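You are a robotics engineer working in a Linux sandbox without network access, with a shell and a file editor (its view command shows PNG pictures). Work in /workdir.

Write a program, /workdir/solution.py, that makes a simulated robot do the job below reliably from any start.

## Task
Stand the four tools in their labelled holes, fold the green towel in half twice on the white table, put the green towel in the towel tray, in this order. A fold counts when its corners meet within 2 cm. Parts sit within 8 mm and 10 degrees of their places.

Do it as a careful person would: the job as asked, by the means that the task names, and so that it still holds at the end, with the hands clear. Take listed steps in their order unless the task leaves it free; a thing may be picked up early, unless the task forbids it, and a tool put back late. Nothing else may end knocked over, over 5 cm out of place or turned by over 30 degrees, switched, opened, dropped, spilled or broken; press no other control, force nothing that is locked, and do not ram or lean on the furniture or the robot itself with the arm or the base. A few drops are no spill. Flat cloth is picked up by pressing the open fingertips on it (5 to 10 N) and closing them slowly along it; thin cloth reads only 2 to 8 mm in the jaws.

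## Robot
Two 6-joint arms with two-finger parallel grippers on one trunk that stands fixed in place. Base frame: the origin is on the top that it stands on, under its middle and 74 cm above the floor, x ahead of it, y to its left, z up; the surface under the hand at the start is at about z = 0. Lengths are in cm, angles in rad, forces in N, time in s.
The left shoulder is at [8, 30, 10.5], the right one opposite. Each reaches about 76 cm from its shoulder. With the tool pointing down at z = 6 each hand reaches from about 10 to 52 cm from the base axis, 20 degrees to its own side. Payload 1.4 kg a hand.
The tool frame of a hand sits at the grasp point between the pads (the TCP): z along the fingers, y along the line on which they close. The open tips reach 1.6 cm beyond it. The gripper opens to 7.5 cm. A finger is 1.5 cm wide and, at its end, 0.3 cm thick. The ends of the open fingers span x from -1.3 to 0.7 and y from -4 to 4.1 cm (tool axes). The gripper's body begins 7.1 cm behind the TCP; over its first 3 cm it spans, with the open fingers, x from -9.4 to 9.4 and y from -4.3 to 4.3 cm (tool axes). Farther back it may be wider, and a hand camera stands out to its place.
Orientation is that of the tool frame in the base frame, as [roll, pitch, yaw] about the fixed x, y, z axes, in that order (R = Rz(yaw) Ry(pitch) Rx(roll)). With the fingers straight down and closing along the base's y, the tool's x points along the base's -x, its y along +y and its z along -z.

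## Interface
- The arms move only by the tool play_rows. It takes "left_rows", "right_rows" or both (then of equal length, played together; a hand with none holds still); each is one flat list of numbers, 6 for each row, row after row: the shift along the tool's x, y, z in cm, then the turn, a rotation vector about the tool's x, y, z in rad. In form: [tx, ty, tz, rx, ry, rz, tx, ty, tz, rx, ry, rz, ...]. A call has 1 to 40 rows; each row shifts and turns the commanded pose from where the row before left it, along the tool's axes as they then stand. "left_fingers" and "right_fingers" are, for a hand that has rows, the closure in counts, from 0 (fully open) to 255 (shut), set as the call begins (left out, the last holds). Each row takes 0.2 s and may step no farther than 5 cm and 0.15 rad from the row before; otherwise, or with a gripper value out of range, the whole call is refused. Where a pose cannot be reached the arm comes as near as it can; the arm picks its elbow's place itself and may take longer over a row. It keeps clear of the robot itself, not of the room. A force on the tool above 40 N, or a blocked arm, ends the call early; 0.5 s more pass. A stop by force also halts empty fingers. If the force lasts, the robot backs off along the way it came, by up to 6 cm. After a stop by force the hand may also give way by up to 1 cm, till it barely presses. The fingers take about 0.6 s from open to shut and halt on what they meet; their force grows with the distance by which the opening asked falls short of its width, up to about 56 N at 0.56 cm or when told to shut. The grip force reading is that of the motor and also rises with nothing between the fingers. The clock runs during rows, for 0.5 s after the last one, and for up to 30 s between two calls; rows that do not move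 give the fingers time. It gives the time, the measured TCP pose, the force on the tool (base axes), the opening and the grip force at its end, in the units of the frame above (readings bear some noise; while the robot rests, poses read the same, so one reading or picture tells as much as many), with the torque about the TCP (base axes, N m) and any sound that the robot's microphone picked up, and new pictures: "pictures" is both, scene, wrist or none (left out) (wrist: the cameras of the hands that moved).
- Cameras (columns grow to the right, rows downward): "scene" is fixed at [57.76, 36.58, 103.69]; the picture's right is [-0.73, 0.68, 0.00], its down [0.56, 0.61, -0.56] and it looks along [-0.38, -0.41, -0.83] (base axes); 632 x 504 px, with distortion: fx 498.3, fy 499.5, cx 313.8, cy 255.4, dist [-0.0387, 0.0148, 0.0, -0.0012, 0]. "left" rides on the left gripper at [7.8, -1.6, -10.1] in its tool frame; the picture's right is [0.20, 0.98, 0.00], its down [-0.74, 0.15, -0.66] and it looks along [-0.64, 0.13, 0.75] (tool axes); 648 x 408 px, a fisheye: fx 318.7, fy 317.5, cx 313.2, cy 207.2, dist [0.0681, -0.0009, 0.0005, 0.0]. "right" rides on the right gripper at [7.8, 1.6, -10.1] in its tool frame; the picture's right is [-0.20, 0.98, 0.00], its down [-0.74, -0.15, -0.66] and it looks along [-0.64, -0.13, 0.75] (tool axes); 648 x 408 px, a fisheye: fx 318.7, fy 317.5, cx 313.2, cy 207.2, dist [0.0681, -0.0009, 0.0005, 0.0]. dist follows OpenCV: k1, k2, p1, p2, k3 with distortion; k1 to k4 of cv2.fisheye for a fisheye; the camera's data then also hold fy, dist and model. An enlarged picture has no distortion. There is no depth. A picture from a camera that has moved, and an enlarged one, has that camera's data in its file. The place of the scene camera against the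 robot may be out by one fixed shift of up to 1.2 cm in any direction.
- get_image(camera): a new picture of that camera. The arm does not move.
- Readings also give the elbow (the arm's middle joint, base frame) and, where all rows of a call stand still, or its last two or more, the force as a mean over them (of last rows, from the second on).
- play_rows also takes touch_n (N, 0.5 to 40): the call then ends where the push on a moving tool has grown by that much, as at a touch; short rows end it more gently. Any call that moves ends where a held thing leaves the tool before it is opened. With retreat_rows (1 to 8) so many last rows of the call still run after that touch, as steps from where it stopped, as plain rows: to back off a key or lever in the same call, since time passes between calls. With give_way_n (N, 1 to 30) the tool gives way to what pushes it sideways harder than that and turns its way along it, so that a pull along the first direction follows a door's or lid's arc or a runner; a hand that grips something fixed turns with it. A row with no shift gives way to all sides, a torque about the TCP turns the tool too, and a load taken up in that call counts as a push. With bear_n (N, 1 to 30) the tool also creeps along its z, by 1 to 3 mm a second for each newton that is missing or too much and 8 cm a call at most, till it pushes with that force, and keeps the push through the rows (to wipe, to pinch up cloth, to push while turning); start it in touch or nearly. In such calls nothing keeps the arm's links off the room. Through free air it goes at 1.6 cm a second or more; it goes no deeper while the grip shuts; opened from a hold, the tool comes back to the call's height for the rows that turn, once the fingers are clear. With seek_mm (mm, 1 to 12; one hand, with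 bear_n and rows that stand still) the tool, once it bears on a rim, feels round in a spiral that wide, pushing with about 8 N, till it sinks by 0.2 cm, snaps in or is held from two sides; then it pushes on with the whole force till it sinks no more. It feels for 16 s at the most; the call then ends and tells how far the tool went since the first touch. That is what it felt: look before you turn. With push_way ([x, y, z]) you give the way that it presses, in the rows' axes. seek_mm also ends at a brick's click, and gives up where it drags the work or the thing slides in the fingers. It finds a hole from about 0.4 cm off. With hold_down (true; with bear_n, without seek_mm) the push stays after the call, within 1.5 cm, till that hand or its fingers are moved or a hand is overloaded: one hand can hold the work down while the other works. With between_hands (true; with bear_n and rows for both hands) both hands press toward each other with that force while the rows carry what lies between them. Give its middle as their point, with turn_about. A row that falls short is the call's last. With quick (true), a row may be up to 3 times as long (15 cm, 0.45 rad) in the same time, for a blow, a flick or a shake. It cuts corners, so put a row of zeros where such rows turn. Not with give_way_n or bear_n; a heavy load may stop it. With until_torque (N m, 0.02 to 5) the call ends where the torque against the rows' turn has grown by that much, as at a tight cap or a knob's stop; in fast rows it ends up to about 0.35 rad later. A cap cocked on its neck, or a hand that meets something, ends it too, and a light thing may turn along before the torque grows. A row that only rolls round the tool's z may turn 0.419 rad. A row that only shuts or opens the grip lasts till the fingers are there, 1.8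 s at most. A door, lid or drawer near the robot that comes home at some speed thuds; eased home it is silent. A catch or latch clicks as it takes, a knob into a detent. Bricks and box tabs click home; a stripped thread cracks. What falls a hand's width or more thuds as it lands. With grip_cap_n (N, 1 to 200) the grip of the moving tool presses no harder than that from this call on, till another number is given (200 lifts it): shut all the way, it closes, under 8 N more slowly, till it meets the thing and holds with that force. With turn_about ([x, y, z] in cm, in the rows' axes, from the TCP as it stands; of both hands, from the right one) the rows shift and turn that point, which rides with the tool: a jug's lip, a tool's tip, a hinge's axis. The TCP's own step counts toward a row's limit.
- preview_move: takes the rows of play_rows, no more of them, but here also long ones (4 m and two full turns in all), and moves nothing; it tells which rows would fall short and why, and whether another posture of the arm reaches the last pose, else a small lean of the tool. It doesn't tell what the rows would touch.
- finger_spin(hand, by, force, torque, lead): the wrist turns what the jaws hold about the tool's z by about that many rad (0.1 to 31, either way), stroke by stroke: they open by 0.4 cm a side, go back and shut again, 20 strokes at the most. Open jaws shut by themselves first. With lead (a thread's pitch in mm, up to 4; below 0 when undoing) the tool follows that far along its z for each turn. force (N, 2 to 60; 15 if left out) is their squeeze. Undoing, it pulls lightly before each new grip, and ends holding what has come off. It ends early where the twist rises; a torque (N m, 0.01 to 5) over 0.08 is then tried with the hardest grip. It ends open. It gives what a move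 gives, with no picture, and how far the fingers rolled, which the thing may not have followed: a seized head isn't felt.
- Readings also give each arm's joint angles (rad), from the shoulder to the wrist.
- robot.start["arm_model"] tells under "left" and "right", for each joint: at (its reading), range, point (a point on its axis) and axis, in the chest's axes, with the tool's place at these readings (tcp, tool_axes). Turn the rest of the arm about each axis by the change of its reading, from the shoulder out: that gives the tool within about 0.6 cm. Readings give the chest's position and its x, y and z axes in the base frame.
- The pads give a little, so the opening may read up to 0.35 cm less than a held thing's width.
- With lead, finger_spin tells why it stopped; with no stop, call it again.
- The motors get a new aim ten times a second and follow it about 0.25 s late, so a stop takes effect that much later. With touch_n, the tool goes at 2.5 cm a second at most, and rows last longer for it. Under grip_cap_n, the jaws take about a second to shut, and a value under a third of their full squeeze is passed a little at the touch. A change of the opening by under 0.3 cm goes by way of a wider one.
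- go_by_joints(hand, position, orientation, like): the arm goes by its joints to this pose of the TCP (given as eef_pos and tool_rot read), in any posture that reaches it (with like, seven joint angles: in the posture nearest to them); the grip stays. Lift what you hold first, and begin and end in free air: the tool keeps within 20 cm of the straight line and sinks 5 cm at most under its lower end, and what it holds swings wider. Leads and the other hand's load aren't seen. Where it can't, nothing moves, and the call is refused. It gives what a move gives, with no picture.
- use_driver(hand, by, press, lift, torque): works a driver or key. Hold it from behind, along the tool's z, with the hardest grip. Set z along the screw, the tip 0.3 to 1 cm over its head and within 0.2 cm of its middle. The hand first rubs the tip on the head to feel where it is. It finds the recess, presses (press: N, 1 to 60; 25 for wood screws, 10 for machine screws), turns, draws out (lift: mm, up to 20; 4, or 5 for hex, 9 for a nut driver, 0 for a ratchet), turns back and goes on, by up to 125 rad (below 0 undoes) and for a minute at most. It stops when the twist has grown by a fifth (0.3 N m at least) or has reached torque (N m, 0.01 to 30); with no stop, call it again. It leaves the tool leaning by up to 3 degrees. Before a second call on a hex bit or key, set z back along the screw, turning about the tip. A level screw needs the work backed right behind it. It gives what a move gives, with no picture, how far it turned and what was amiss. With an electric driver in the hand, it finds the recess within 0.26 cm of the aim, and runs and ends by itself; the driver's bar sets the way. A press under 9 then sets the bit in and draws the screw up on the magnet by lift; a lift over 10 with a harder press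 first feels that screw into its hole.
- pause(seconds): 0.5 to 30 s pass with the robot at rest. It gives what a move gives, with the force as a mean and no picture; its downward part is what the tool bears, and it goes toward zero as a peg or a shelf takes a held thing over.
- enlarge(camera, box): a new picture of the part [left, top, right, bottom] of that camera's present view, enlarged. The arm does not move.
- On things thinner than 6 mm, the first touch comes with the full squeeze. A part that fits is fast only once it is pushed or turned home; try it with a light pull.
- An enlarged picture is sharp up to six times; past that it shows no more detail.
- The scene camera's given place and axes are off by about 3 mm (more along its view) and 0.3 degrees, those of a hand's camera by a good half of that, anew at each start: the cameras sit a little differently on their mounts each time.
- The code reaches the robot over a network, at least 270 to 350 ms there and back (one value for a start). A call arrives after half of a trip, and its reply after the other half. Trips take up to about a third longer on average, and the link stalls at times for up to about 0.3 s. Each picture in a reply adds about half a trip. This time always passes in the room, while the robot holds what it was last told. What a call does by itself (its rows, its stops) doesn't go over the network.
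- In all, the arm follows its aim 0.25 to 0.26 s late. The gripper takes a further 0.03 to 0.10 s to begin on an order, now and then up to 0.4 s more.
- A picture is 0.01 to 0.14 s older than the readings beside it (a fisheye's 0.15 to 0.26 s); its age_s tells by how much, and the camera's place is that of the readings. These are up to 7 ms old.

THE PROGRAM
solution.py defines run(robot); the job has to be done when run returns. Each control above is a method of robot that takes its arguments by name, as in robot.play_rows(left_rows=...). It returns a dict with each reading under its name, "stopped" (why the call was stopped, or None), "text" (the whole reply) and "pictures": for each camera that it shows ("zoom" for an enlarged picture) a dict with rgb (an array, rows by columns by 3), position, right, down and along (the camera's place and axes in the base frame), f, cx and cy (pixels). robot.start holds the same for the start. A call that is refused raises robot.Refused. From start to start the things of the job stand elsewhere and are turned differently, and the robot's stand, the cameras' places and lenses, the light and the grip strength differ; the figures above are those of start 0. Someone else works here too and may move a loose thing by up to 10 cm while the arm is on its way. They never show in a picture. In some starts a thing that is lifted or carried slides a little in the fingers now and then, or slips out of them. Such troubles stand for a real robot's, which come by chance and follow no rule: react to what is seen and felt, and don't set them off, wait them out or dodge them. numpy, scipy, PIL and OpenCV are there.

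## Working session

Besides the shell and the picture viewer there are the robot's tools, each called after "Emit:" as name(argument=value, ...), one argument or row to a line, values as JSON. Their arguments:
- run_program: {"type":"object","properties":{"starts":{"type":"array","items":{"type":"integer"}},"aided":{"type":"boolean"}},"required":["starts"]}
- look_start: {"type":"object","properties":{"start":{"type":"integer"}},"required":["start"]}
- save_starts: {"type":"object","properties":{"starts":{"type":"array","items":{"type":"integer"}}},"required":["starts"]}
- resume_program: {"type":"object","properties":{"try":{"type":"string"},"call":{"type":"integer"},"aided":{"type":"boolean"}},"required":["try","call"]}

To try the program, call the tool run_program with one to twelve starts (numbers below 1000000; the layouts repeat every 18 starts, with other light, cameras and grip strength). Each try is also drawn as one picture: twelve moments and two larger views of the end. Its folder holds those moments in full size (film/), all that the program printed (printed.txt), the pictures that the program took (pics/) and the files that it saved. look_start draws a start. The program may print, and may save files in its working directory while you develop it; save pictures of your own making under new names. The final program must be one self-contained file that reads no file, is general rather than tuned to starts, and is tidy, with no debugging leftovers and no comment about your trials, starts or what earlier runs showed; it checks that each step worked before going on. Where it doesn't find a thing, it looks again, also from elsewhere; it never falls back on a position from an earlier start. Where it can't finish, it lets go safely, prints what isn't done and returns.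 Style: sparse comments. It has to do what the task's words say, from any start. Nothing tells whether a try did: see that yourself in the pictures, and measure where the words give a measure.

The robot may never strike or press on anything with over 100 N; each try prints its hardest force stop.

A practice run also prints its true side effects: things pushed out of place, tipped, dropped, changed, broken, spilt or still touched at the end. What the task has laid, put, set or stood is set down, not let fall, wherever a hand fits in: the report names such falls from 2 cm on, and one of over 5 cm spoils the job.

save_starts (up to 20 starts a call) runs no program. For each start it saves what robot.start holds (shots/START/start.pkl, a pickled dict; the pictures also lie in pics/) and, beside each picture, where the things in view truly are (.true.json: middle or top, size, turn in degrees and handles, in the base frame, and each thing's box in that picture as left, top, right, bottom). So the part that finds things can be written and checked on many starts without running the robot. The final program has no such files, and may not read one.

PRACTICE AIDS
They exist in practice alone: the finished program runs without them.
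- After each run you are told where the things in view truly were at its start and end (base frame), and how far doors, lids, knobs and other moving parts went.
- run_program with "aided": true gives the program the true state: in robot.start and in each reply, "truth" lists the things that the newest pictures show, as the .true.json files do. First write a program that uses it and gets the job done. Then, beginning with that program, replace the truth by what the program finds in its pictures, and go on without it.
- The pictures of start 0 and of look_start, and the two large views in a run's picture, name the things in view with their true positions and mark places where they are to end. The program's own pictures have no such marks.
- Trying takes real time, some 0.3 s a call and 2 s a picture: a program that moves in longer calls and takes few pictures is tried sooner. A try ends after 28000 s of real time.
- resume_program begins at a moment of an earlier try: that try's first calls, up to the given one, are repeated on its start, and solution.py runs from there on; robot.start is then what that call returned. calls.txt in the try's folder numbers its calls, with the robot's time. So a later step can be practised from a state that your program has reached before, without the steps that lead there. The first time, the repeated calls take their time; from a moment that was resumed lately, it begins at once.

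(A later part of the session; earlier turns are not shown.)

Emit:
resume_program(
  try="018_start4",
  call=211,
  aided=true,
)

```text
start 4: the program ran to its end; ended at 539 s after 28 calls; force stops 0; side effects: none; picture: runs/019_start4/film.png
truly, at the start (base frame, cm): plate cleaner bottle middle [26.1, -28.1, 5.8], turned 116.0 degrees; bed glue tube middle [33.8, -38.1, 4.6], turned 105.0 degrees; nozzle needle tube middle [26.3, -47.2, 3.7], turned 93.0 degrees; nozzle brush middle [32.8, -53.0, 1.0], turned -110.0 degrees; green towel middle [26.6, -9.2, 1.6], its own corners [[21.3, -13.7, 0.1], [30.3, -19.5, 1.0], [28.5, 3.7, 0.1], [23.9, 1.1, 0.1]], 24% lying open; white table top [15.5, -14.0, 0.0], turned -90.0 degrees; tray top [30.0, 16.4, 0.4], turned 87.0 degrees; red motor plug middle [35.3, 43.8, 0.6], turned -180.0 degrees; towel tray middle [30.0, 16.4, 1.3], turned 87.0 degrees; blue motor plug middle [40.0, 48.8, 0.6], turned -180.0 degrees; green motor plug middle [25.9, 44.8, 0.6], turned -180.0 degrees; yellow motor plug middle [30.6, 49.8, 0.6], turned -180.0 degrees
truly, at the end (base frame, cm): plate cleaner bottle middle [15.6, -53.2, 6.2], turned 45.0 degrees; bed glue tube middle [15.5, -48.3, 5.0], turned 55.0 degrees; nozzle needle tube middle [15.6, -43.8, 4.1], turned 63.0 degrees; nozzle brush middle [15.4, -39.3, 6.9], turned -17.0 degrees; green towel middle [32.1, -16.1, 0.3], its own corners [[47.3, -34.6, 0.5], [22.8, -34.9, 1.2], [23.0, 3.4, 2.2], [44.2, -1.6, 2.2]], 79% lying open; white table top [15.5, -14.0, 0.0], turned -90.0 degrees; tray top [30.0, 16.4, 0.4], turned 87.0 degrees; towel tray middle [30.0, 16.4, 1.3], turned 87.0 degrees; green motor plug middle [25.9, 44.8, 0.6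], turned -180.0 degrees; red motor plug middle [35.3, 43.8, 0.6], turned -180.0 degrees; yellow motor plug middle [30.6, 49.8, 0.6], turned -180.0 degrees
[2 0s] scene shift [ 0.64 -0.17  0.6 ] [True, True]
RES back slow ([[46.7, -32.6, 0.2], [22.5, -34.6, 0.4], [23.9, 2.5, 1.4], [39.1, 5.1, 1.6]], 0.79, 2.5)
RES back 3.3 ([[45.2, -32.3, 0.2], [22.8, -34.0, 1.7], [23.7, 2.7, 1.9], [33.5, 4.5, 0.2]], 0.7, 3.1)
RES back quick ([[46.3, -33.3, 0.2], [22.8, -34.3, 2.2], [23.5, 2.8, 2.7], [38.7, 4.8, 0.3]], 0.77, 4.1)
RES fwd slow ([[22.6, -35.5, 0.1], [46.5, -34.2, 1.6], [46.6, 2.6, 2.3], [23.9, 1.6, 0.1]], 0.89, 3.3)
RES fwd quick ([[22.7, -34.4, 0.1], [45.9, -33.8, 2.2], [46.2, 3.0, 3.7], [24.7, 1.0, 0.2]], 0.88, 4.4)
RES edge ([[47.3, -34.6, 0.5], [22.6, -34.2, 0.8], [23.3, 2.7, 1.3], [44.2, -1.6, 2.1]], 0.8, 3.0)
[26 534s] route 0 0 0 3.214
[28 538s] 937 [([20.0, -35.4], 94), ([47.2, -34.5], 96), ([43.5, 1.0], 106), ([21.3, 3.0], 55)] ([[47.3, -34.6, 0.5], [22.8, -34.9, 1.2], [23.0, 3.4, 2.2], [44.2, -1.6, 2.2]], 0.79, 2.3)
real time 154 cpu 1
```

```bash
cd /workdir; ls; wc -l src/*.py dev/*.py | tail -70
```

```text
build.py
dev
m.py
mont.py
pics
runs
shots
solution.py
src
start0
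v
    53 src/00_head.py
    92 src/10_camera.py
    64 src/12_colour.py
    97 src/20_arm.py
    84 src/22_fit.py
   118 src/24_room.py
   144 src/30_rig.py
   146 src/40_things.py
   375 src/50_tools.py
    31 src/55_tray.py
    62 src/60_cloth.py
    88 src/70_hands.py
  1353 dev/_all.py
    18 dev/a1.py
    24 dev/a10.py
    30 dev/a11.py
    11 dev/a12.py
     6 dev/a13.py
    17 dev/a14.py
    13 dev/a15.py
    12 dev/a16.py
     8 dev/a17.py
    14 dev/a18.py
    13 dev/a19.py
    15 dev/a2.py
     8 dev/a20.py
    14 dev/a21.py
    13 dev/a22.py
     9 dev/a23.py
     8 dev/a24.py
     9 dev/a25.py
     4 dev/a26.py
    11 dev/a27.py
     5 dev/a28.py
     8 dev/a3.py
    17 dev/a4.py
    35 dev/a5.py
    17 dev/a6.py
    10 dev/a7.py
    15 dev/a8.py
    26 dev/a9.py
    21 dev/e1.py
    24 dev/e2.py
    12 dev/e3.py
    19 dev/e4.py
    37 dev/e5.py
    20 dev/e6.py
    16 dev/e7.py
    18 dev/ed.py
    62 dev/lib.py
    47 dev/log.py
  3373 total
```

```bash
cd /workdir; cat src/00_head.py src/10_camera.py src/12_colour.py src/20_arm.py
```

```text
from itertools import product, takewhile

import numpy as np
import cv2
from scipy import ndimage
from scipy.optimize import least_squares
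from scipy.spatial.distance import cdist
from scipy.spatial.transform import Rotation

UP = np.array([0.0, 0.0, 1.0])


class Failed(Exception):
    pass


def vec(*values):
    return np.array(values, float)


def norm(v):
    return float(np.linalg.norm(v))


def unit(v):
    v = np.asarray(v, float)
    return v / np.maximum(np.linalg.norm(v, axis=-1, keepdims=True), 1e-9)


def at(xy, z):
    return vec(xy[0], xy[1], z)


def heading(angle):
    return vec(np.cos(angle), np.sin(angle), 0)


def bearing(v):
    return float(np.arctan2(v[1], v[0]))


def wrap(angle, period=2 * np.pi):
    return (angle + period / 2) % period - period / 2


def turn(rotvec):
    return cv2.Rodrigues(np.asarray(rotvec, float))[0]


def rotvec(matrix):
    return Rotation.from_matrix(matrix).as_rotvec()


class View:
    """A picture together with the camera that took it."""

    def __init__(self, picture):
        self.rgb = picture["rgb"]
        self.pos = np.array(picture["position"], float)
        axes = np.column_stack([picture[k] for k in ("right", "down", "along")])
        self.rot = turn(rotvec(axes))
        self.focal = vec(picture["f"], picture.get("fy", picture["f"]))
        self.centre = vec(picture["cx"], picture["cy"])
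        self.dist = np.array(picture.get("dist", np.zeros(5)), float)
        self.fisheye = picture.get("model") == "fisheye"
        self.size = vec(self.rgb.shape[1], self.rgb.shape[0])
        self.hsv = None
        self.blind = np.zeros(self.rgb.shape[:2], bool)

    def bend(self, xy):
        r2 = (xy ** 2).sum(-1, keepdims=True)
        k1, k2, p1, p2, k3 = self.dist
        x, y = xy[..., :1], xy[..., 1:]
        skew = np.concatenate([2 * p1 * x * y + p2 * (r2 + 2 * x * x), p1 * (r2 + 2 * y * y) + 2 * p2 * x * y], -1)
        return xy * (1 + r2 * (k1 + r2 * (k2 + r2 * k3))) + skew

    def fisheye_gain(self, angle):
        return 1 + sum(k * angle ** (2 * i + 2) for i, k in enumerate(self.dist))

    def project(self, points):
        c = (np.asarray(points, float) - self.pos) @ self.rot
        if self.fisheye:
            r = np.maximum(np.linalg.norm(c[..., :2], axis=-1, keepdims=True), 1e-9)
            angle = np.arctan2(r, c[..., 2:])
            xy = c[..., :2] / r * angle * self.fisheye_gain(angle)
        else:
            xy = self.bend(c[..., :2] / np.maximum(c[..., 2:], 1e-3))
        return xy * self.focal + self.centre

    def rays(self, pixels):
        seen = (np.asarray(pixels, float) - self.centre) / self.focal
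        if self.fisheye:
            angle = r = np.maximum(np.linalg.norm(seen, axis=-1, keepdims=True), 1e-9)
            for _ in range(8):
                angle = r / self.fisheye_gain(angle)
            c = np.concatenate([seen / r * np.sin(angle), np.cos(angle)], -1)
        else:
            xy = seen
            for _ in range(6):
                xy = xy + seen - self.bend(xy)
            c = unit(np.concatenate([xy, np.ones_like(xy[..., :1])], -1))
        return c @ self.rot.T

    def on_level(self, pixels, z=0.0):
        d = self.rays(pixels)
        return self.pos + d * (z - self.pos[2]) / np.minimum(d[..., 2:], -1e-3)

    def scale(self, point):
        """Pixels per cm at the point."""
        return self.focal[0] / norm(point - self.pos)

    def shows(self, pixels, margin=0):
        return np.all((pixels >= margin) & (pixels <= self.size - 1 - margin), -1)

    def covered_by(self, points):
        mask = np.zeros(self.rgb.shape[:2], np.uint8)
        hull = cv2.convexHull(np.round(np.clip(self.project(points), -5000, 5000)).astype(np.int32))
        return cv2.fillConvexPoly(mask, hull, 1) > 0


class Map:
    """A level grid over the table; rows run along x, columns along y."""

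    def __init__(self, low, high, cell):
        self.low, self.cell = np.asarray(low, float)[:2], cell
        axes = [np.arange(self.low[i], high[i], cell) for i in (0, 1)]
        self.xy = np.stack(np.meshgrid(*axes, indexing="ij"), -1)

    def points(self, z=0.0):
        return np.c_[self.xy.reshape(-1, 2), np.full(self.xy[..., 0].size, z)]

    def cells(self, xy):
        return (np.asarray(xy, float)[..., :2] - self.low) / self.cell

    def picture(self, view, z=0.0, image=None):
        return sample(view.rgb if image is None else image, view.project(self.points(z)).reshape(self.xy.shape))


def sample(image, pixels):
    pixels = np.asarray(pixels, np.float32)
    if pixels.ndim == 2:
        return sample(image, pixels[None])[0]
    return cv2.remap(image, pixels, None, cv2.INTER_LINEAR)


# Hue from, hue to (degrees) and least saturation.
COLOURS = {"red": (-14, 11, 0.5), "orange": (13, 31, 0.5), "green": (78, 138, 0.28), "teal": (158, 198, 0.4),
           "blue": (205, 250, 0.16), "purple": (256, 300, 0.25)}


def balanced(rgb):
    """The picture without its colour cast, judged by its bright, pale pixels."""
    pixels = rgb[::4, ::4].reshape(-1, 3).astype(np.float32)
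    top, low = pixels.max(1), pixels.min(1)
    pale = pixels[(top < 250) & (top > 70) & (low > 0.68 * top) & (pixels[:, 2] < 1.12 * pixels[:, 1])]
    white = np.median(pale[pale.sum(1) >= np.median(pale.sum(1))], 0) if len(pale) > 200 else np.ones(3)
    return (rgb * (white.mean() / white / 255)).astype(np.float32)


def hsv_of(view):
    if view.hsv is None:
        view.hsv = cv2.split(cv2.cvtColor(cv2.GaussianBlur(balanced(view.rgb), (0, 0), 0.6), cv2.COLOR_RGB2HSV))
    return view.hsv


def colour_mask(view, colour, strictness=1.0):
    hue, saturation, value = hsv_of(view)
    low, high, least = COLOURS[colour]
    slack = 20 * (1 - strictness)
    mask = (hue - low + slack) % 360 < high - low + 2 * slack
    return opened(mask & (saturation > least * strictness) & (saturation * value > 0.045 * strictness), 1)


def disc(radius):
    return cv2.getStructuringElement(cv2.MORPH_ELLIPSE, (2 * int(radius) + 1,) * 2)


def grown(mask, radius):
    return cv2.dilate(mask.astype(np.uint8), disc(radius)) > 0


def shrunk(mask, radius):
    return cv2.erode(mask.astype(np.uint8), disc(radius)) > 0


def opened(mask, radius):
    return grown(shrunk(mask, radius), radius)


def closed(mask, radius):
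    return shrunk(grown(mask, radius), radius)


def blobs(mask, least=1):
    """The mask's connected parts, largest first."""
    _, labels, stats, _ = cv2.connectedComponentsWithStats(mask.astype(np.uint8))
    areas = stats[1:, cv2.CC_STAT_AREA]
    return [labels == i + 1 for i in np.argsort(-areas)[:30] if areas[i] >= least]


def outline(mask):
    contours, _ = cv2.findContours(mask.astype(np.uint8), cv2.RETR_EXTERNAL, cv2.CHAIN_APPROX_NONE)
    return np.vstack(contours)[:, 0].astype(float)


def pixels_of(mask):
    return np.argwhere(mask)[:, ::-1].astype(float)


class Pose:
    def __init__(self, pos, rot):
        self.pos, self.rot = np.array(pos, float), np.array(rot, float)

    def moved(self, shift):
        return Pose(self.pos + shift, self.rot)

    def raised(self, height):
        return self.moved(UP * height)

    def turned(self, rotation, about):
        return Pose(about + rotation @ (self.pos - about), rotation @ self.rot)

    def to_world(self, points):
        return np.asarray(points, float) @ self.rot.T + self.pos

    def to_local(self, points):
        return (np.asarray(points, float) - self.pos) @ self.rot

    def toward(self, other, part):
        swing = turn(part * rotvec(self.rot.T @ other.rot))
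        return Pose(self.pos + part * (other.pos - self.pos), self.rot @ swing)

    def angle_to(self, other):
        return float(np.arccos(np.clip((np.sum(self.rot * other.rot) - 1) / 2, -1, 1)))


def pointing(yaw, tilt=0.0):
    """Fingers down and tipped forward by tilt, the hand camera looking along yaw."""
    return turn(UP * yaw) @ turn([0, -tilt, 0]) @ np.diag([-1.0, 1.0, -1.0])


class Kinematics:
    """Joints: base yaw, shoulder, elbow and wrist pitch, wrist yaw, roll."""

    UPPER_ARM, FOREARM, FOREARM_BEND, WRIST = 26.4, np.hypot(24.5, 6.0), np.arctan2(6.0, 24.5), 7.4
    SHOULDER, STRAIGHTEST_ELBOW = vec(2.0, 10.5), -0.8
    WRIST_TO_TCP = vec(4.4, 0.0, 16.63)
    LEVEL_TOOL = np.array([[0.0, 0, 1], [0, 1, 0], [-1, 0, 0]])
    USED = [0, 1, 3, 4, 5, 6]
    ZERO = vec(0, 0, np.pi / 2, 0, np.pi / 2, 0)

    def __init__(self, model):
        self.base = at(model["point"][0], 0.0)
        side = np.sign(model["axis"][0][2])
        self.sign = vec(side, 1, 1, 1, side, side)
        self.low, self.high = np.sort([self.from_reading(end) for end in np.transpose(model["range"])], 0)
        self.low[2] = max(self.low[2], self.STRAIGHTEST_ELBOW)

    def from_reading(self, angles):
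        return (np.asarray(angles, float)[self.USED] - self.ZERO) * self.sign

    def chain(self, q):
        """Shoulder, elbow, wrist pitch joint and wrist centre."""
        slopes = [np.pi / 2 - q[1], self.FOREARM_BEND - q[1] - q[2], -q[1] - q[2] - q[3]]
        links = vec(self.UPPER_ARM, self.FOREARM, self.WRIST)[:, None] * np.c_[np.cos(slopes), np.sin(slopes)]
        plane = np.cumsum(np.vstack([self.SHOULDER, links]), 0)
        return self.base + plane[:, :1] * heading(q[0]) + plane[:, 1:] * UP

    def forward(self, q):
        rot = turn(UP * q[0]) @ turn([0, sum(q[1:4]), 0]) @ turn(-UP * q[4]) @ turn([q[5], 0, 0]) @ self.LEVEL_TOOL
        return Pose(self.chain(q)[-1] + rot @ self.WRIST_TO_TCP, rot)

    def inverse(self, pose):
        wrist = pose.pos - pose.rot @ self.WRIST_TO_TCP - self.base
        yaw = bearing(wrist)
        m = turn(-UP * yaw) @ pose.rot @ self.LEVEL_TOOL.T
        pitch = np.arctan2(-m[2, 0], m[0, 0])
        reach = vec(norm(wrist[:2]), wrist[2]) - self.SHOULDER - self.WRIST * vec(np.cos(pitch), -np.sin(pitch))
        a, b, c = self.UPPER_ARM, self.FOREARM, norm(reach)
        if not 3 < c < a + b:
            return None
        shoulder = np.pi / 2 - bearing(reach) - np.arccos((a * a + c * c - b * b) / (2 * a * c))
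        elbow = np.pi / 2 + self.FOREARM_BEND - np.arccos((a * a + b * b - c * c) / (2 * a * b))
        return vec(yaw, shoulder, elbow, pitch - shoulder - elbow, -np.arcsin(np.clip(m[1, 0], -1, 1)),
                   np.arctan2(-m[1, 2], m[1, 1]))

    def margin(self, pose):
        """Radians left to the nearest joint limit; below zero the pose is out of reach."""
        q = self.inverse(pose)
        return -1.0 if q is None else float(min((q - self.low).min(), (self.high - q).min()))

    def eased(self, pose, spare=0.05, pivot=(0, 0, 0)):
        """The pose, tipped outward just enough to be within reach."""
        axis = np.cross(heading(bearing(pose.to_world(-self.WRIST_TO_TCP) - self.base)), UP)
        for angle in np.arange(0, 1.9, 0.035):
            tipped = pose.turned(turn(axis * angle), pose.to_world(pivot))
            if self.margin(tipped) >= spare:
                return tipped
        return None

    def sweep(self, start, goal):
        """Poses along the straight way of the joints, both ends included."""
        count = int(max(norm(goal.pos - start.pos) / 2.0, start.angle_to(goal) / 0.1)) + 2
        return [self.forward(q) for q in np.linspace(self.inverse(start), self.inverse(goal), count)]
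```

```bash
cd /workdir; cat src/22_fit.py src/24_room.py src/30_rig.py
```

```text
def lathe(*rings):
    """Points of a round, convex solid from (height, radius) pairs."""
    angles = np.linspace(0, 2 * np.pi, 20, endpoint=False)
    return np.array([[r * np.cos(a), r * np.sin(a), z] for z, r in rings for a in angles])


def box_corners(centre, half):
    return np.asarray(centre) + np.array([[x, y, z] for x in (-1, 1) for y in (-1, 1) for z in (-1, 1)]) * half


def beyond_hull(corners, points):
    """Signed distance of 2-D points from the convex hull of corners, negative inside."""
    hull = corners[cv2.convexHull(corners.astype(np.float32), returnPoints=False)[:, 0]]
    edges = unit(np.roll(hull, -1, 0) - hull)
    normals = np.c_[edges[:, 1], -edges[:, 0]]
    return (points @ normals.T - (hull * normals).sum(1)).max(-1)


class Silhouette:
    """Compares convex solids, each coloured (1) or not (0), with a colour mask."""

    def __init__(self, view, solids, mask, hidden):
        self.view, self.solids, self.mask, self.hidden = view, solids, mask, hidden

    def drawn(self, pose, pixels, blur):
        shade = np.zeros(len(pixels))
        eye = pose.to_local(self.view.pos)
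        for points, coloured in sorted(self.solids, key=lambda solid: -norm(solid[0].mean(0) - eye)):
            cover = 0.5 - 0.5 * np.tanh(0.85 * beyond_hull(self.view.project(pose.to_world(points)), pixels) / blur)
            shade += cover * (coloured - shade)
        return shade

    def surroundings(self, pose, margin):
        corners = self.view.project(pose.to_world(np.vstack([points for points, _ in self.solids])))
        low, high = np.clip([corners.min(0) - margin, corners.max(0) + margin], 0, self.view.size - 1)
        return low + np.random.default_rng(0).random((9000, 2)) * (high - low)

    def errors_near(self, pose, blur):
        pixels = self.surroundings(pose, 3 * blur + 3)
        known = sample(cv2.GaussianBlur((~self.hidden).astype(np.float32), (0, 0), blur), pixels)
        seen = sample(cv2.GaussianBlur((self.mask & ~self.hidden).astype(np.float32), (0, 0), blur), pixels)
        seen, drawn = seen / np.maximum(known, 0.1), self.drawn(pose, pixels, blur)
        telling = np.flatnonzero((known > 0.8) & (abs(seen + drawn - 1) < 0.94))[:900]
        weight = 30 / np.sqrt(len(telling) + 50)
        return lambda p: weight * (self.drawn(p, pixels[telling], blur) - seen[telling])

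    def agreement(self, pose):
        """Overlap of model and mask, and the share of the model that is in sight."""
        pixels = self.surroundings(pose, 3)
        column, row = np.round(pixels).astype(int).T
        drawn, seen, known = self.drawn(pose, pixels, 1.0) > 0.5, self.mask[row, column], ~self.hidden[row, column]
        both = (drawn & seen & known).sum()
        return both / (((drawn | seen) & known).sum() + 1), both / (drawn.sum() + 1)


class Landmarks:
    """Points of a model with the pixels at which they are seen."""

    def __init__(self, view, points, pixels):
        self.errors = lambda pose: 6 * (view.project(pose.to_world(points)) - pixels).ravel()

    def errors_near(self, pose, blur):
        return self.errors


def fit_pose(cues, guess, spread, blurs=(6, 3, 1.5), start=None):
    """The pose that suits the cues; spread is the guess's doubt along and about x, y, z (0 is fixed)."""
    spread = np.asarray(spread, float)
    free = spread > 0

    def pose_of(x):
        change = np.zeros(6)
        change[free] = x * spread[free]
        return Pose(guess.pos + change[:3], turn(change[3:]) @ guess.rot)

    start = start or guess
    x = np.r_[start.pos - guess.pos, rotvec(start.rot @ guess.rot.T)][free] / spread[free]
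    for blur in blurs:
        terms = [cue.errors_near(pose_of(x), blur) for cue in cues]
        x = x + least_squares(lambda d: np.concatenate([x + d] + [term(pose_of(x + d)) for term in terms]),
                              np.zeros_like(x), max_nfev=12, xtol=1e-3, ftol=1e-3).x
    return pose_of(x)


FULL_OPENING = 7.5
TABLE_LOW, TABLE_HIGH = vec(-19, -63.5), vec(50, 35.5)
# Finger plate outline in the tool frame: x, z and thickness.
FINGER = np.array([[0.6, 1.6, 0.3], [-0.9, 1.6, 0.3], [-2.4, 0, 0.6], [-4.2, -2, 1.2], [-6.6, -4, 1.9],
                   [-9.5, -5.3, 2.4], [-9.5, -6.8, 2.4], [0.7, -6.8, 2.4], [0.7, -5.3, 2.4], [0.6, -0.5, 0.7]])
PALM = box_corners([-4.4, 0, -7.3], [5.1, 4.3, 1.1])


def finger_points(opening, side, plate=FINGER):
    x, z, thickness = plate.T
    return np.vstack([np.c_[x, side * (opening / 2 + outer * thickness), z] for outer in (0, 1)])


def hand_balls(arm, opening):
    """Centres and radii of balls that outline the hand, in the tool frame."""
    rim = np.vstack([np.linspace(a, b, 4)[1:] for a, b in zip(FINGER, np.roll(FINGER, 1, 0))])
    plate = np.vstack([rim, [[-1, -1, 0.9], [-1.5, -3, 1.6], [-3.5, -3.5, 1.8], [-2, -5, 2.3], [-5, -5, 2.3]]])
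    palm = np.array([[x, y, -7.3] for x in np.linspace(-8.4, -0.4, 5) for y in np.linspace(-3.2, 3.2, 4)])
    camera = vec(8.6, 1.7 * arm.sign[0], -10.7)
    parts = [(finger_points(opening, 1, plate), 0), (finger_points(opening, -1, plate), 0), (palm, 1.1),
             (np.linspace([-4.4, 0, -10], [-4.4, 0, -17], 3), 3.5), (np.linspace([-1, 0, -11.8], camera, 6), 0.6),
             (camera[None], 1.9)]
    return np.vstack([p for p, _ in parts]), np.concatenate([np.full(len(p), r) for p, r in parts])


def link_balls(arm, joints):
    shoulder, elbow, pitch, wrist = arm.chain(joints)
    motor = wrist + 5.8 * turn(UP * joints[0]) @ turn([0, sum(joints[1:4]), 0]) @ UP
    centres = np.vstack([np.linspace(shoulder, elbow, 6), np.linspace(elbow, pitch, 6)[1:], wrist, motor])
    return centres, vec(4.5, 4, 4, 4, 4, 5.5, 5.5, 5, 4, 4, 4.3, 3.8, 4.5)


def all_balls(arm, pose):
    hand, links = hand_balls(arm, arm.opening), link_balls(arm, arm.inverse(pose))
    return np.vstack([pose.to_world(hand[0]), links[0]]), np.r_[hand[1], links[1]]


def from_segment(points, a, b):
    along = np.clip((points - a) @ (b - a) / max((b - a) @ (b - a), 1e-9), 0, 1)
    return np.linalg.norm(points - a - along[..., None] * (b - a), axis=-1)


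def rod(a, b, radius):
    return lambda points: from_segment(points, np.asarray(a, float), np.asarray(b, float)) - radius


def block(pose, corners):
    middle, half = corners.mean(0), np.ptp(corners, axis=0) / 2

    def distance(points):
        out = abs(pose.to_local(points) - middle) - half
        return np.linalg.norm(np.maximum(out, 0), axis=-1) + np.minimum(out.max(-1), 0)
    return distance


def walls(points):
    return (points[..., :2] - TABLE_LOW).min(-1) + 0.5


def on_table(points, margin=0.0):
    return np.all((points[..., :2] > TABLE_LOW + margin) & (points[..., :2] < TABLE_HIGH - margin), -1)


class Space:
    """The room that an arm, with what it holds, has among the obstacles."""

    def __init__(self, arm, obstacles=(), opening=FULL_OPENING, load=None):
        self.arm = arm
        self.obstacles = [walls, rod([0, 0, 0], [0, 0, 90], 3.0), rod([0, 0, 0], [0, 0, 5], 5.0), *obstacles]
        self.centres, self.radii = hand_balls(arm, opening)
        self.bulky = self.centres[:, 2] < -3
        if load is not None:
            self.centres, self.radii = np.vstack([self.centres, load[0]]), np.r_[self.radii, load[1]]
            self.bulky = np.r_[self.bulky, np.zeros(len(load[1]), bool)]

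    def room(self, pose):
        arm = self.arm
        if arm.margin(pose) < 0:
            return -9.0
        hand, joints = pose.to_world(self.centres), arm.inverse(pose)
        links, radii = link_balls(arm, joints)
        points = np.vstack([hand, links])
        outside = np.min([obstacle(points) for obstacle in self.obstacles], 0) - np.r_[self.radii, radii]
        own = np.minimum(rod(arm.base, arm.base + 10 * UP, 5.0)(hand), rod(*arm.chain(joints)[:2], 5.3)(hand))
        return float(min(outside.min(), 2 * (own - self.radii).min(), (hand[:, 2] - self.radii)[self.bulky].min()))

    def route(self, goal, wanted=2.0):
        """Up, across by the joints and down again, no higher or wider than needed."""
        arm, best = self.arm, (-9.0, None)
        start = arm.forward(np.clip(arm.joints, arm.low + 0.002, arm.high - 0.002))
        ends = [(end, max(self.room(end), 0.3)) for end in (start, goal)]

        def spare(pose):
            needs = [room + 0.15 * norm((pose.pos - end.pos)[:2]) for end, room in ends]
            return self.room(pose) - min(wanted, *needs)

        def column(end):
            poses = [end] + [arm.eased(end.raised(height)) for height in range(3, 22, 3)]
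            return list(takewhile(lambda pose: pose is end or pose is not None and spare(pose) > -0.3, poses))

        rise, fall = column(start), column(goal)
        for up, down, out in sorted(product(range(len(rise)), range(len(fall)), (0, 2, 4, -2)), key=norm):
            middle = (arm.inverse(rise[up]) + arm.inverse(fall[down])) / 2
            via = arm.forward(middle + 0.1 * out * vec(0, 1, -1, 0, 0, 0))
            if spare(via) < best[0]:
                continue
            across = arm.sweep(rise[up], via)[1:] + arm.sweep(via, fall[down])[1:-1]
            least = min(map(spare, across))
            if least > best[0] + 0.1:
                best = least, rise[1:up + 1] + across + fall[down::-1]
            if least > -0.1:
                break
        note("route", up, down, out, best[0])
        if best[1] is None or min(map(self.room, best[1][1:-1]), default=1) < min(0.1, self.room(start)):
            raise Failed(f"no clear way for the {arm.name} hand")
        return best[1]


class Arm(Kinematics):
    def __init__(self, name, start):
        super().__init__(start["arm_model"][name])
        self.name = name
        self.read(start)

    def read(self, reply):
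        if self.name + "_eef_pos" not in reply:
            return
        rot = Rotation.from_euler("xyz", reply[self.name + "_tool_rot"]).as_matrix()
        self.pose = Pose(reply[self.name + "_eef_pos"], rot)
        self.joints = self.from_reading(reply[self.name + "_joint angles"])
        self.force = np.array(reply.get(self.name + "_mean force", reply[self.name + "_ft_force"]), float)
        self.opening = reply[self.name + "_gripper_width"]


class Rig:
    """The robot, with moves given as poses in the base frame."""

    def __init__(self, robot):
        self.robot = robot
        self.left, self.right = Arm("left", robot.start), Arm("right", robot.start)
        self.arms = (self.left, self.right)
        self.scene = View(robot.start["pictures"]["scene"])

    def call(self, control, **arguments):
        reply = getattr(self.robot, control)(**arguments)
        for arm in self.arms:
            arm.read(reply)
        return reply

    def move(self, paths, step=3.0, swing=0.13, jaws=None, rest=0, **options):
        """Plays one list of poses for each moving arm, at most step cm and swing rad a row."""
        poses = {arm: [arm.pose] for arm in paths}
        for goals in zip(*paths.values()):
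            legs = [(poses[arm], poses[arm][-1], goal) for arm, goal in zip(paths, goals)]
            count = int(max(max(norm(b.pos - a.pos) / step, a.angle_to(b) / swing) for _, a, b in legs)) + 1
            for track, a, b in legs:
                track.extend(a.toward(b, (i + 1) / count) for i in range(count))
        rows = {arm: [[*a.to_local(b.pos), *rotvec(a.rot.T @ b.rot)] for a, b in zip(track, track[1:])]
                + [[0.0] * 6] * rest for arm, track in poses.items()}
        for first in range(0, len(next(iter(rows.values()))), 40):
            for arm in paths:
                options[arm.name + "_rows"] = np.round(rows[arm][first:first + 40], 5).ravel().tolist()
                if jaws is not None:
                    options[arm.name + "_fingers"] = int(round(255 * (1 - jaws / FULL_OPENING)))
            reply = self.call("play_rows", **options)
            if reply["stopped"]:
                break
        return reply

    def go(self, arm, *poses, **options):
        return self.move({arm: poses}, **options)

    def settle(self, goals, within=0.08):
        """Takes up the lag of the soft joints."""
        for _ in range(3):
            if max(norm(arm.pose.pos - goal.pos) for arm, goal in goals.items()) > within:
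                self.move({arm: [goal] for arm, goal in goals.items()})

    def travel(self, space, goal, **options):
        for _ in range(2):
            reply = self.go(space.arm, *space.route(goal), **options)
            if reply["stopped"]:
                raise Failed(reply["stopped"].split(";")[0])
            if norm(space.arm.pose.pos - goal.pos) < 1.5:
                return
        raise Failed(f"the {space.arm.name} hand did not arrive")

    def hides(self, arm, pose, points):
        """The share of the points that the arm would hide from the scene camera."""
        centres, radii = all_balls(arm, pose)
        return np.mean([(from_segment(centres, point, self.scene.pos) - radii).min() < 1.5 for point in points])

    def stand_aside(self, arm, points, obstacles=()):
        """Folds the arm up over its base if that shows the scene camera more of the points."""
        space = Space(arm, obstacles, arm.opening)
        folded = [Pose(arm.base + 15 * heading(yaw) + 18 * UP, pointing(yaw, 0.33)) for yaw in np.linspace(-2, 2, 21)]
        poses = [arm.pose] + [pose for pose in folded if space.room(pose) > 2]
        goal = min(poses, key=lambda pose: self.hides(arm, pose, points) + 0.0003 * norm(pose.pos - arm.pose.pos))
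        if goal is not arm.pose:
            self.travel(space, goal, step=4.0)

    def hand_view(self, arm):
        view = View(self.call("get_image", camera=arm.name)["pictures"][arm.name])
        view.blind = grown(hand_outline(view, arm), 5)
        return view

    def scene_view(self):
        return self.from_scene(self.call("get_image", camera="scene")["pictures"]["scene"])

    def zoom(self, points):
        """An enlarged scene picture that holds these points."""
        pixels = np.clip(self.scene.project(points), 0, self.scene.size - 1)
        box = [*np.floor(pixels.min(0)), *np.ceil(pixels.max(0))]
        return self.from_scene(self.call("enlarge", camera="scene", box=[int(v) for v in box])["pictures"]["zoom"])

    def from_scene(self, picture):
        view = View(picture)
        view.pos, view.rot = self.scene.pos, self.scene.rot
        hidden = np.zeros(view.blind.shape, np.uint8)
        for arm in self.arms:
            hidden |= grown(hand_outline(view, arm), view.scale(arm.pose.pos))
            for centre, radius in zip(*all_balls(arm, arm.pose)):
                pixel = np.clip(view.project(centre), -9000, 9000).astype(int)
                cv2.circle(hidden, pixel.tolist(), int((radius + 1) * view.scale(centre)), 1, -1)
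        view.blind = hidden > 0
        return view

    def calibrate_scene(self):
        """Corrects the scene camera's place by the arms' drilled base plates."""
        view = self.scene_view()
        sightings = [(arm.base, plate_pixel(view, arm.base)) for arm in self.arms]
        pos, rot = view.pos, view.rot

        def errors(x):
            view.pos, view.rot = pos + 0.7 * x[:3], turn(0.004 * x[3:]) @ rot
            return np.concatenate([x] + [(view.project(base) - seen) / 0.4 for base, seen in sightings
                                         if seen is not None])
        errors(least_squares(errors, np.zeros(6)).x)
        note("scene shift", view.pos - pos, [s is not None for _, s in sightings])
        self.scene = view


def hand_outline(view, arm):
    parts = [finger_points(arm.opening, 1), finger_points(arm.opening, -1), PALM]
    return np.any([view.covered_by(arm.pose.to_world(part)) for part in parts], 0)


def plate_pixel(view, base):
    def band(image):
        image = image.astype(np.float32)
        return cv2.GaussianBlur(image, (0, 0), 1.5) - cv2.GaussianBlur(image, (0, 0), 4)

    area, slack = Map(base - [8, 14.5, 0], base + [8, 14.5, 0], 0.1), 30
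    x, y = np.moveaxis(abs(area.xy - base[:2]), -1, 0)
    light = (x > 3.5) | (y > 10) | (np.hypot(x - 2, abs(y - 7) - 2) < 0.3)
    pattern = (band(light) * (y > 4.3))[slack:-slack, slack:-slack]
    inside = shrunk(area.picture(view, image=np.ones(view.rgb.shape[:2], np.uint8)), 8)
    seen = np.clip(band(np.log(area.picture(view).mean(2) + 10)), -0.2, 0.2) * inside
    _, score, _, (column, row) = cv2.minMaxLoc(cv2.matchTemplate(seen, pattern, cv2.TM_CCORR) / (pattern ** 2).sum())
    return view.project(base + vec(row - slack, column - slack, 0) * area.cell) if score > 0.15 else None
```

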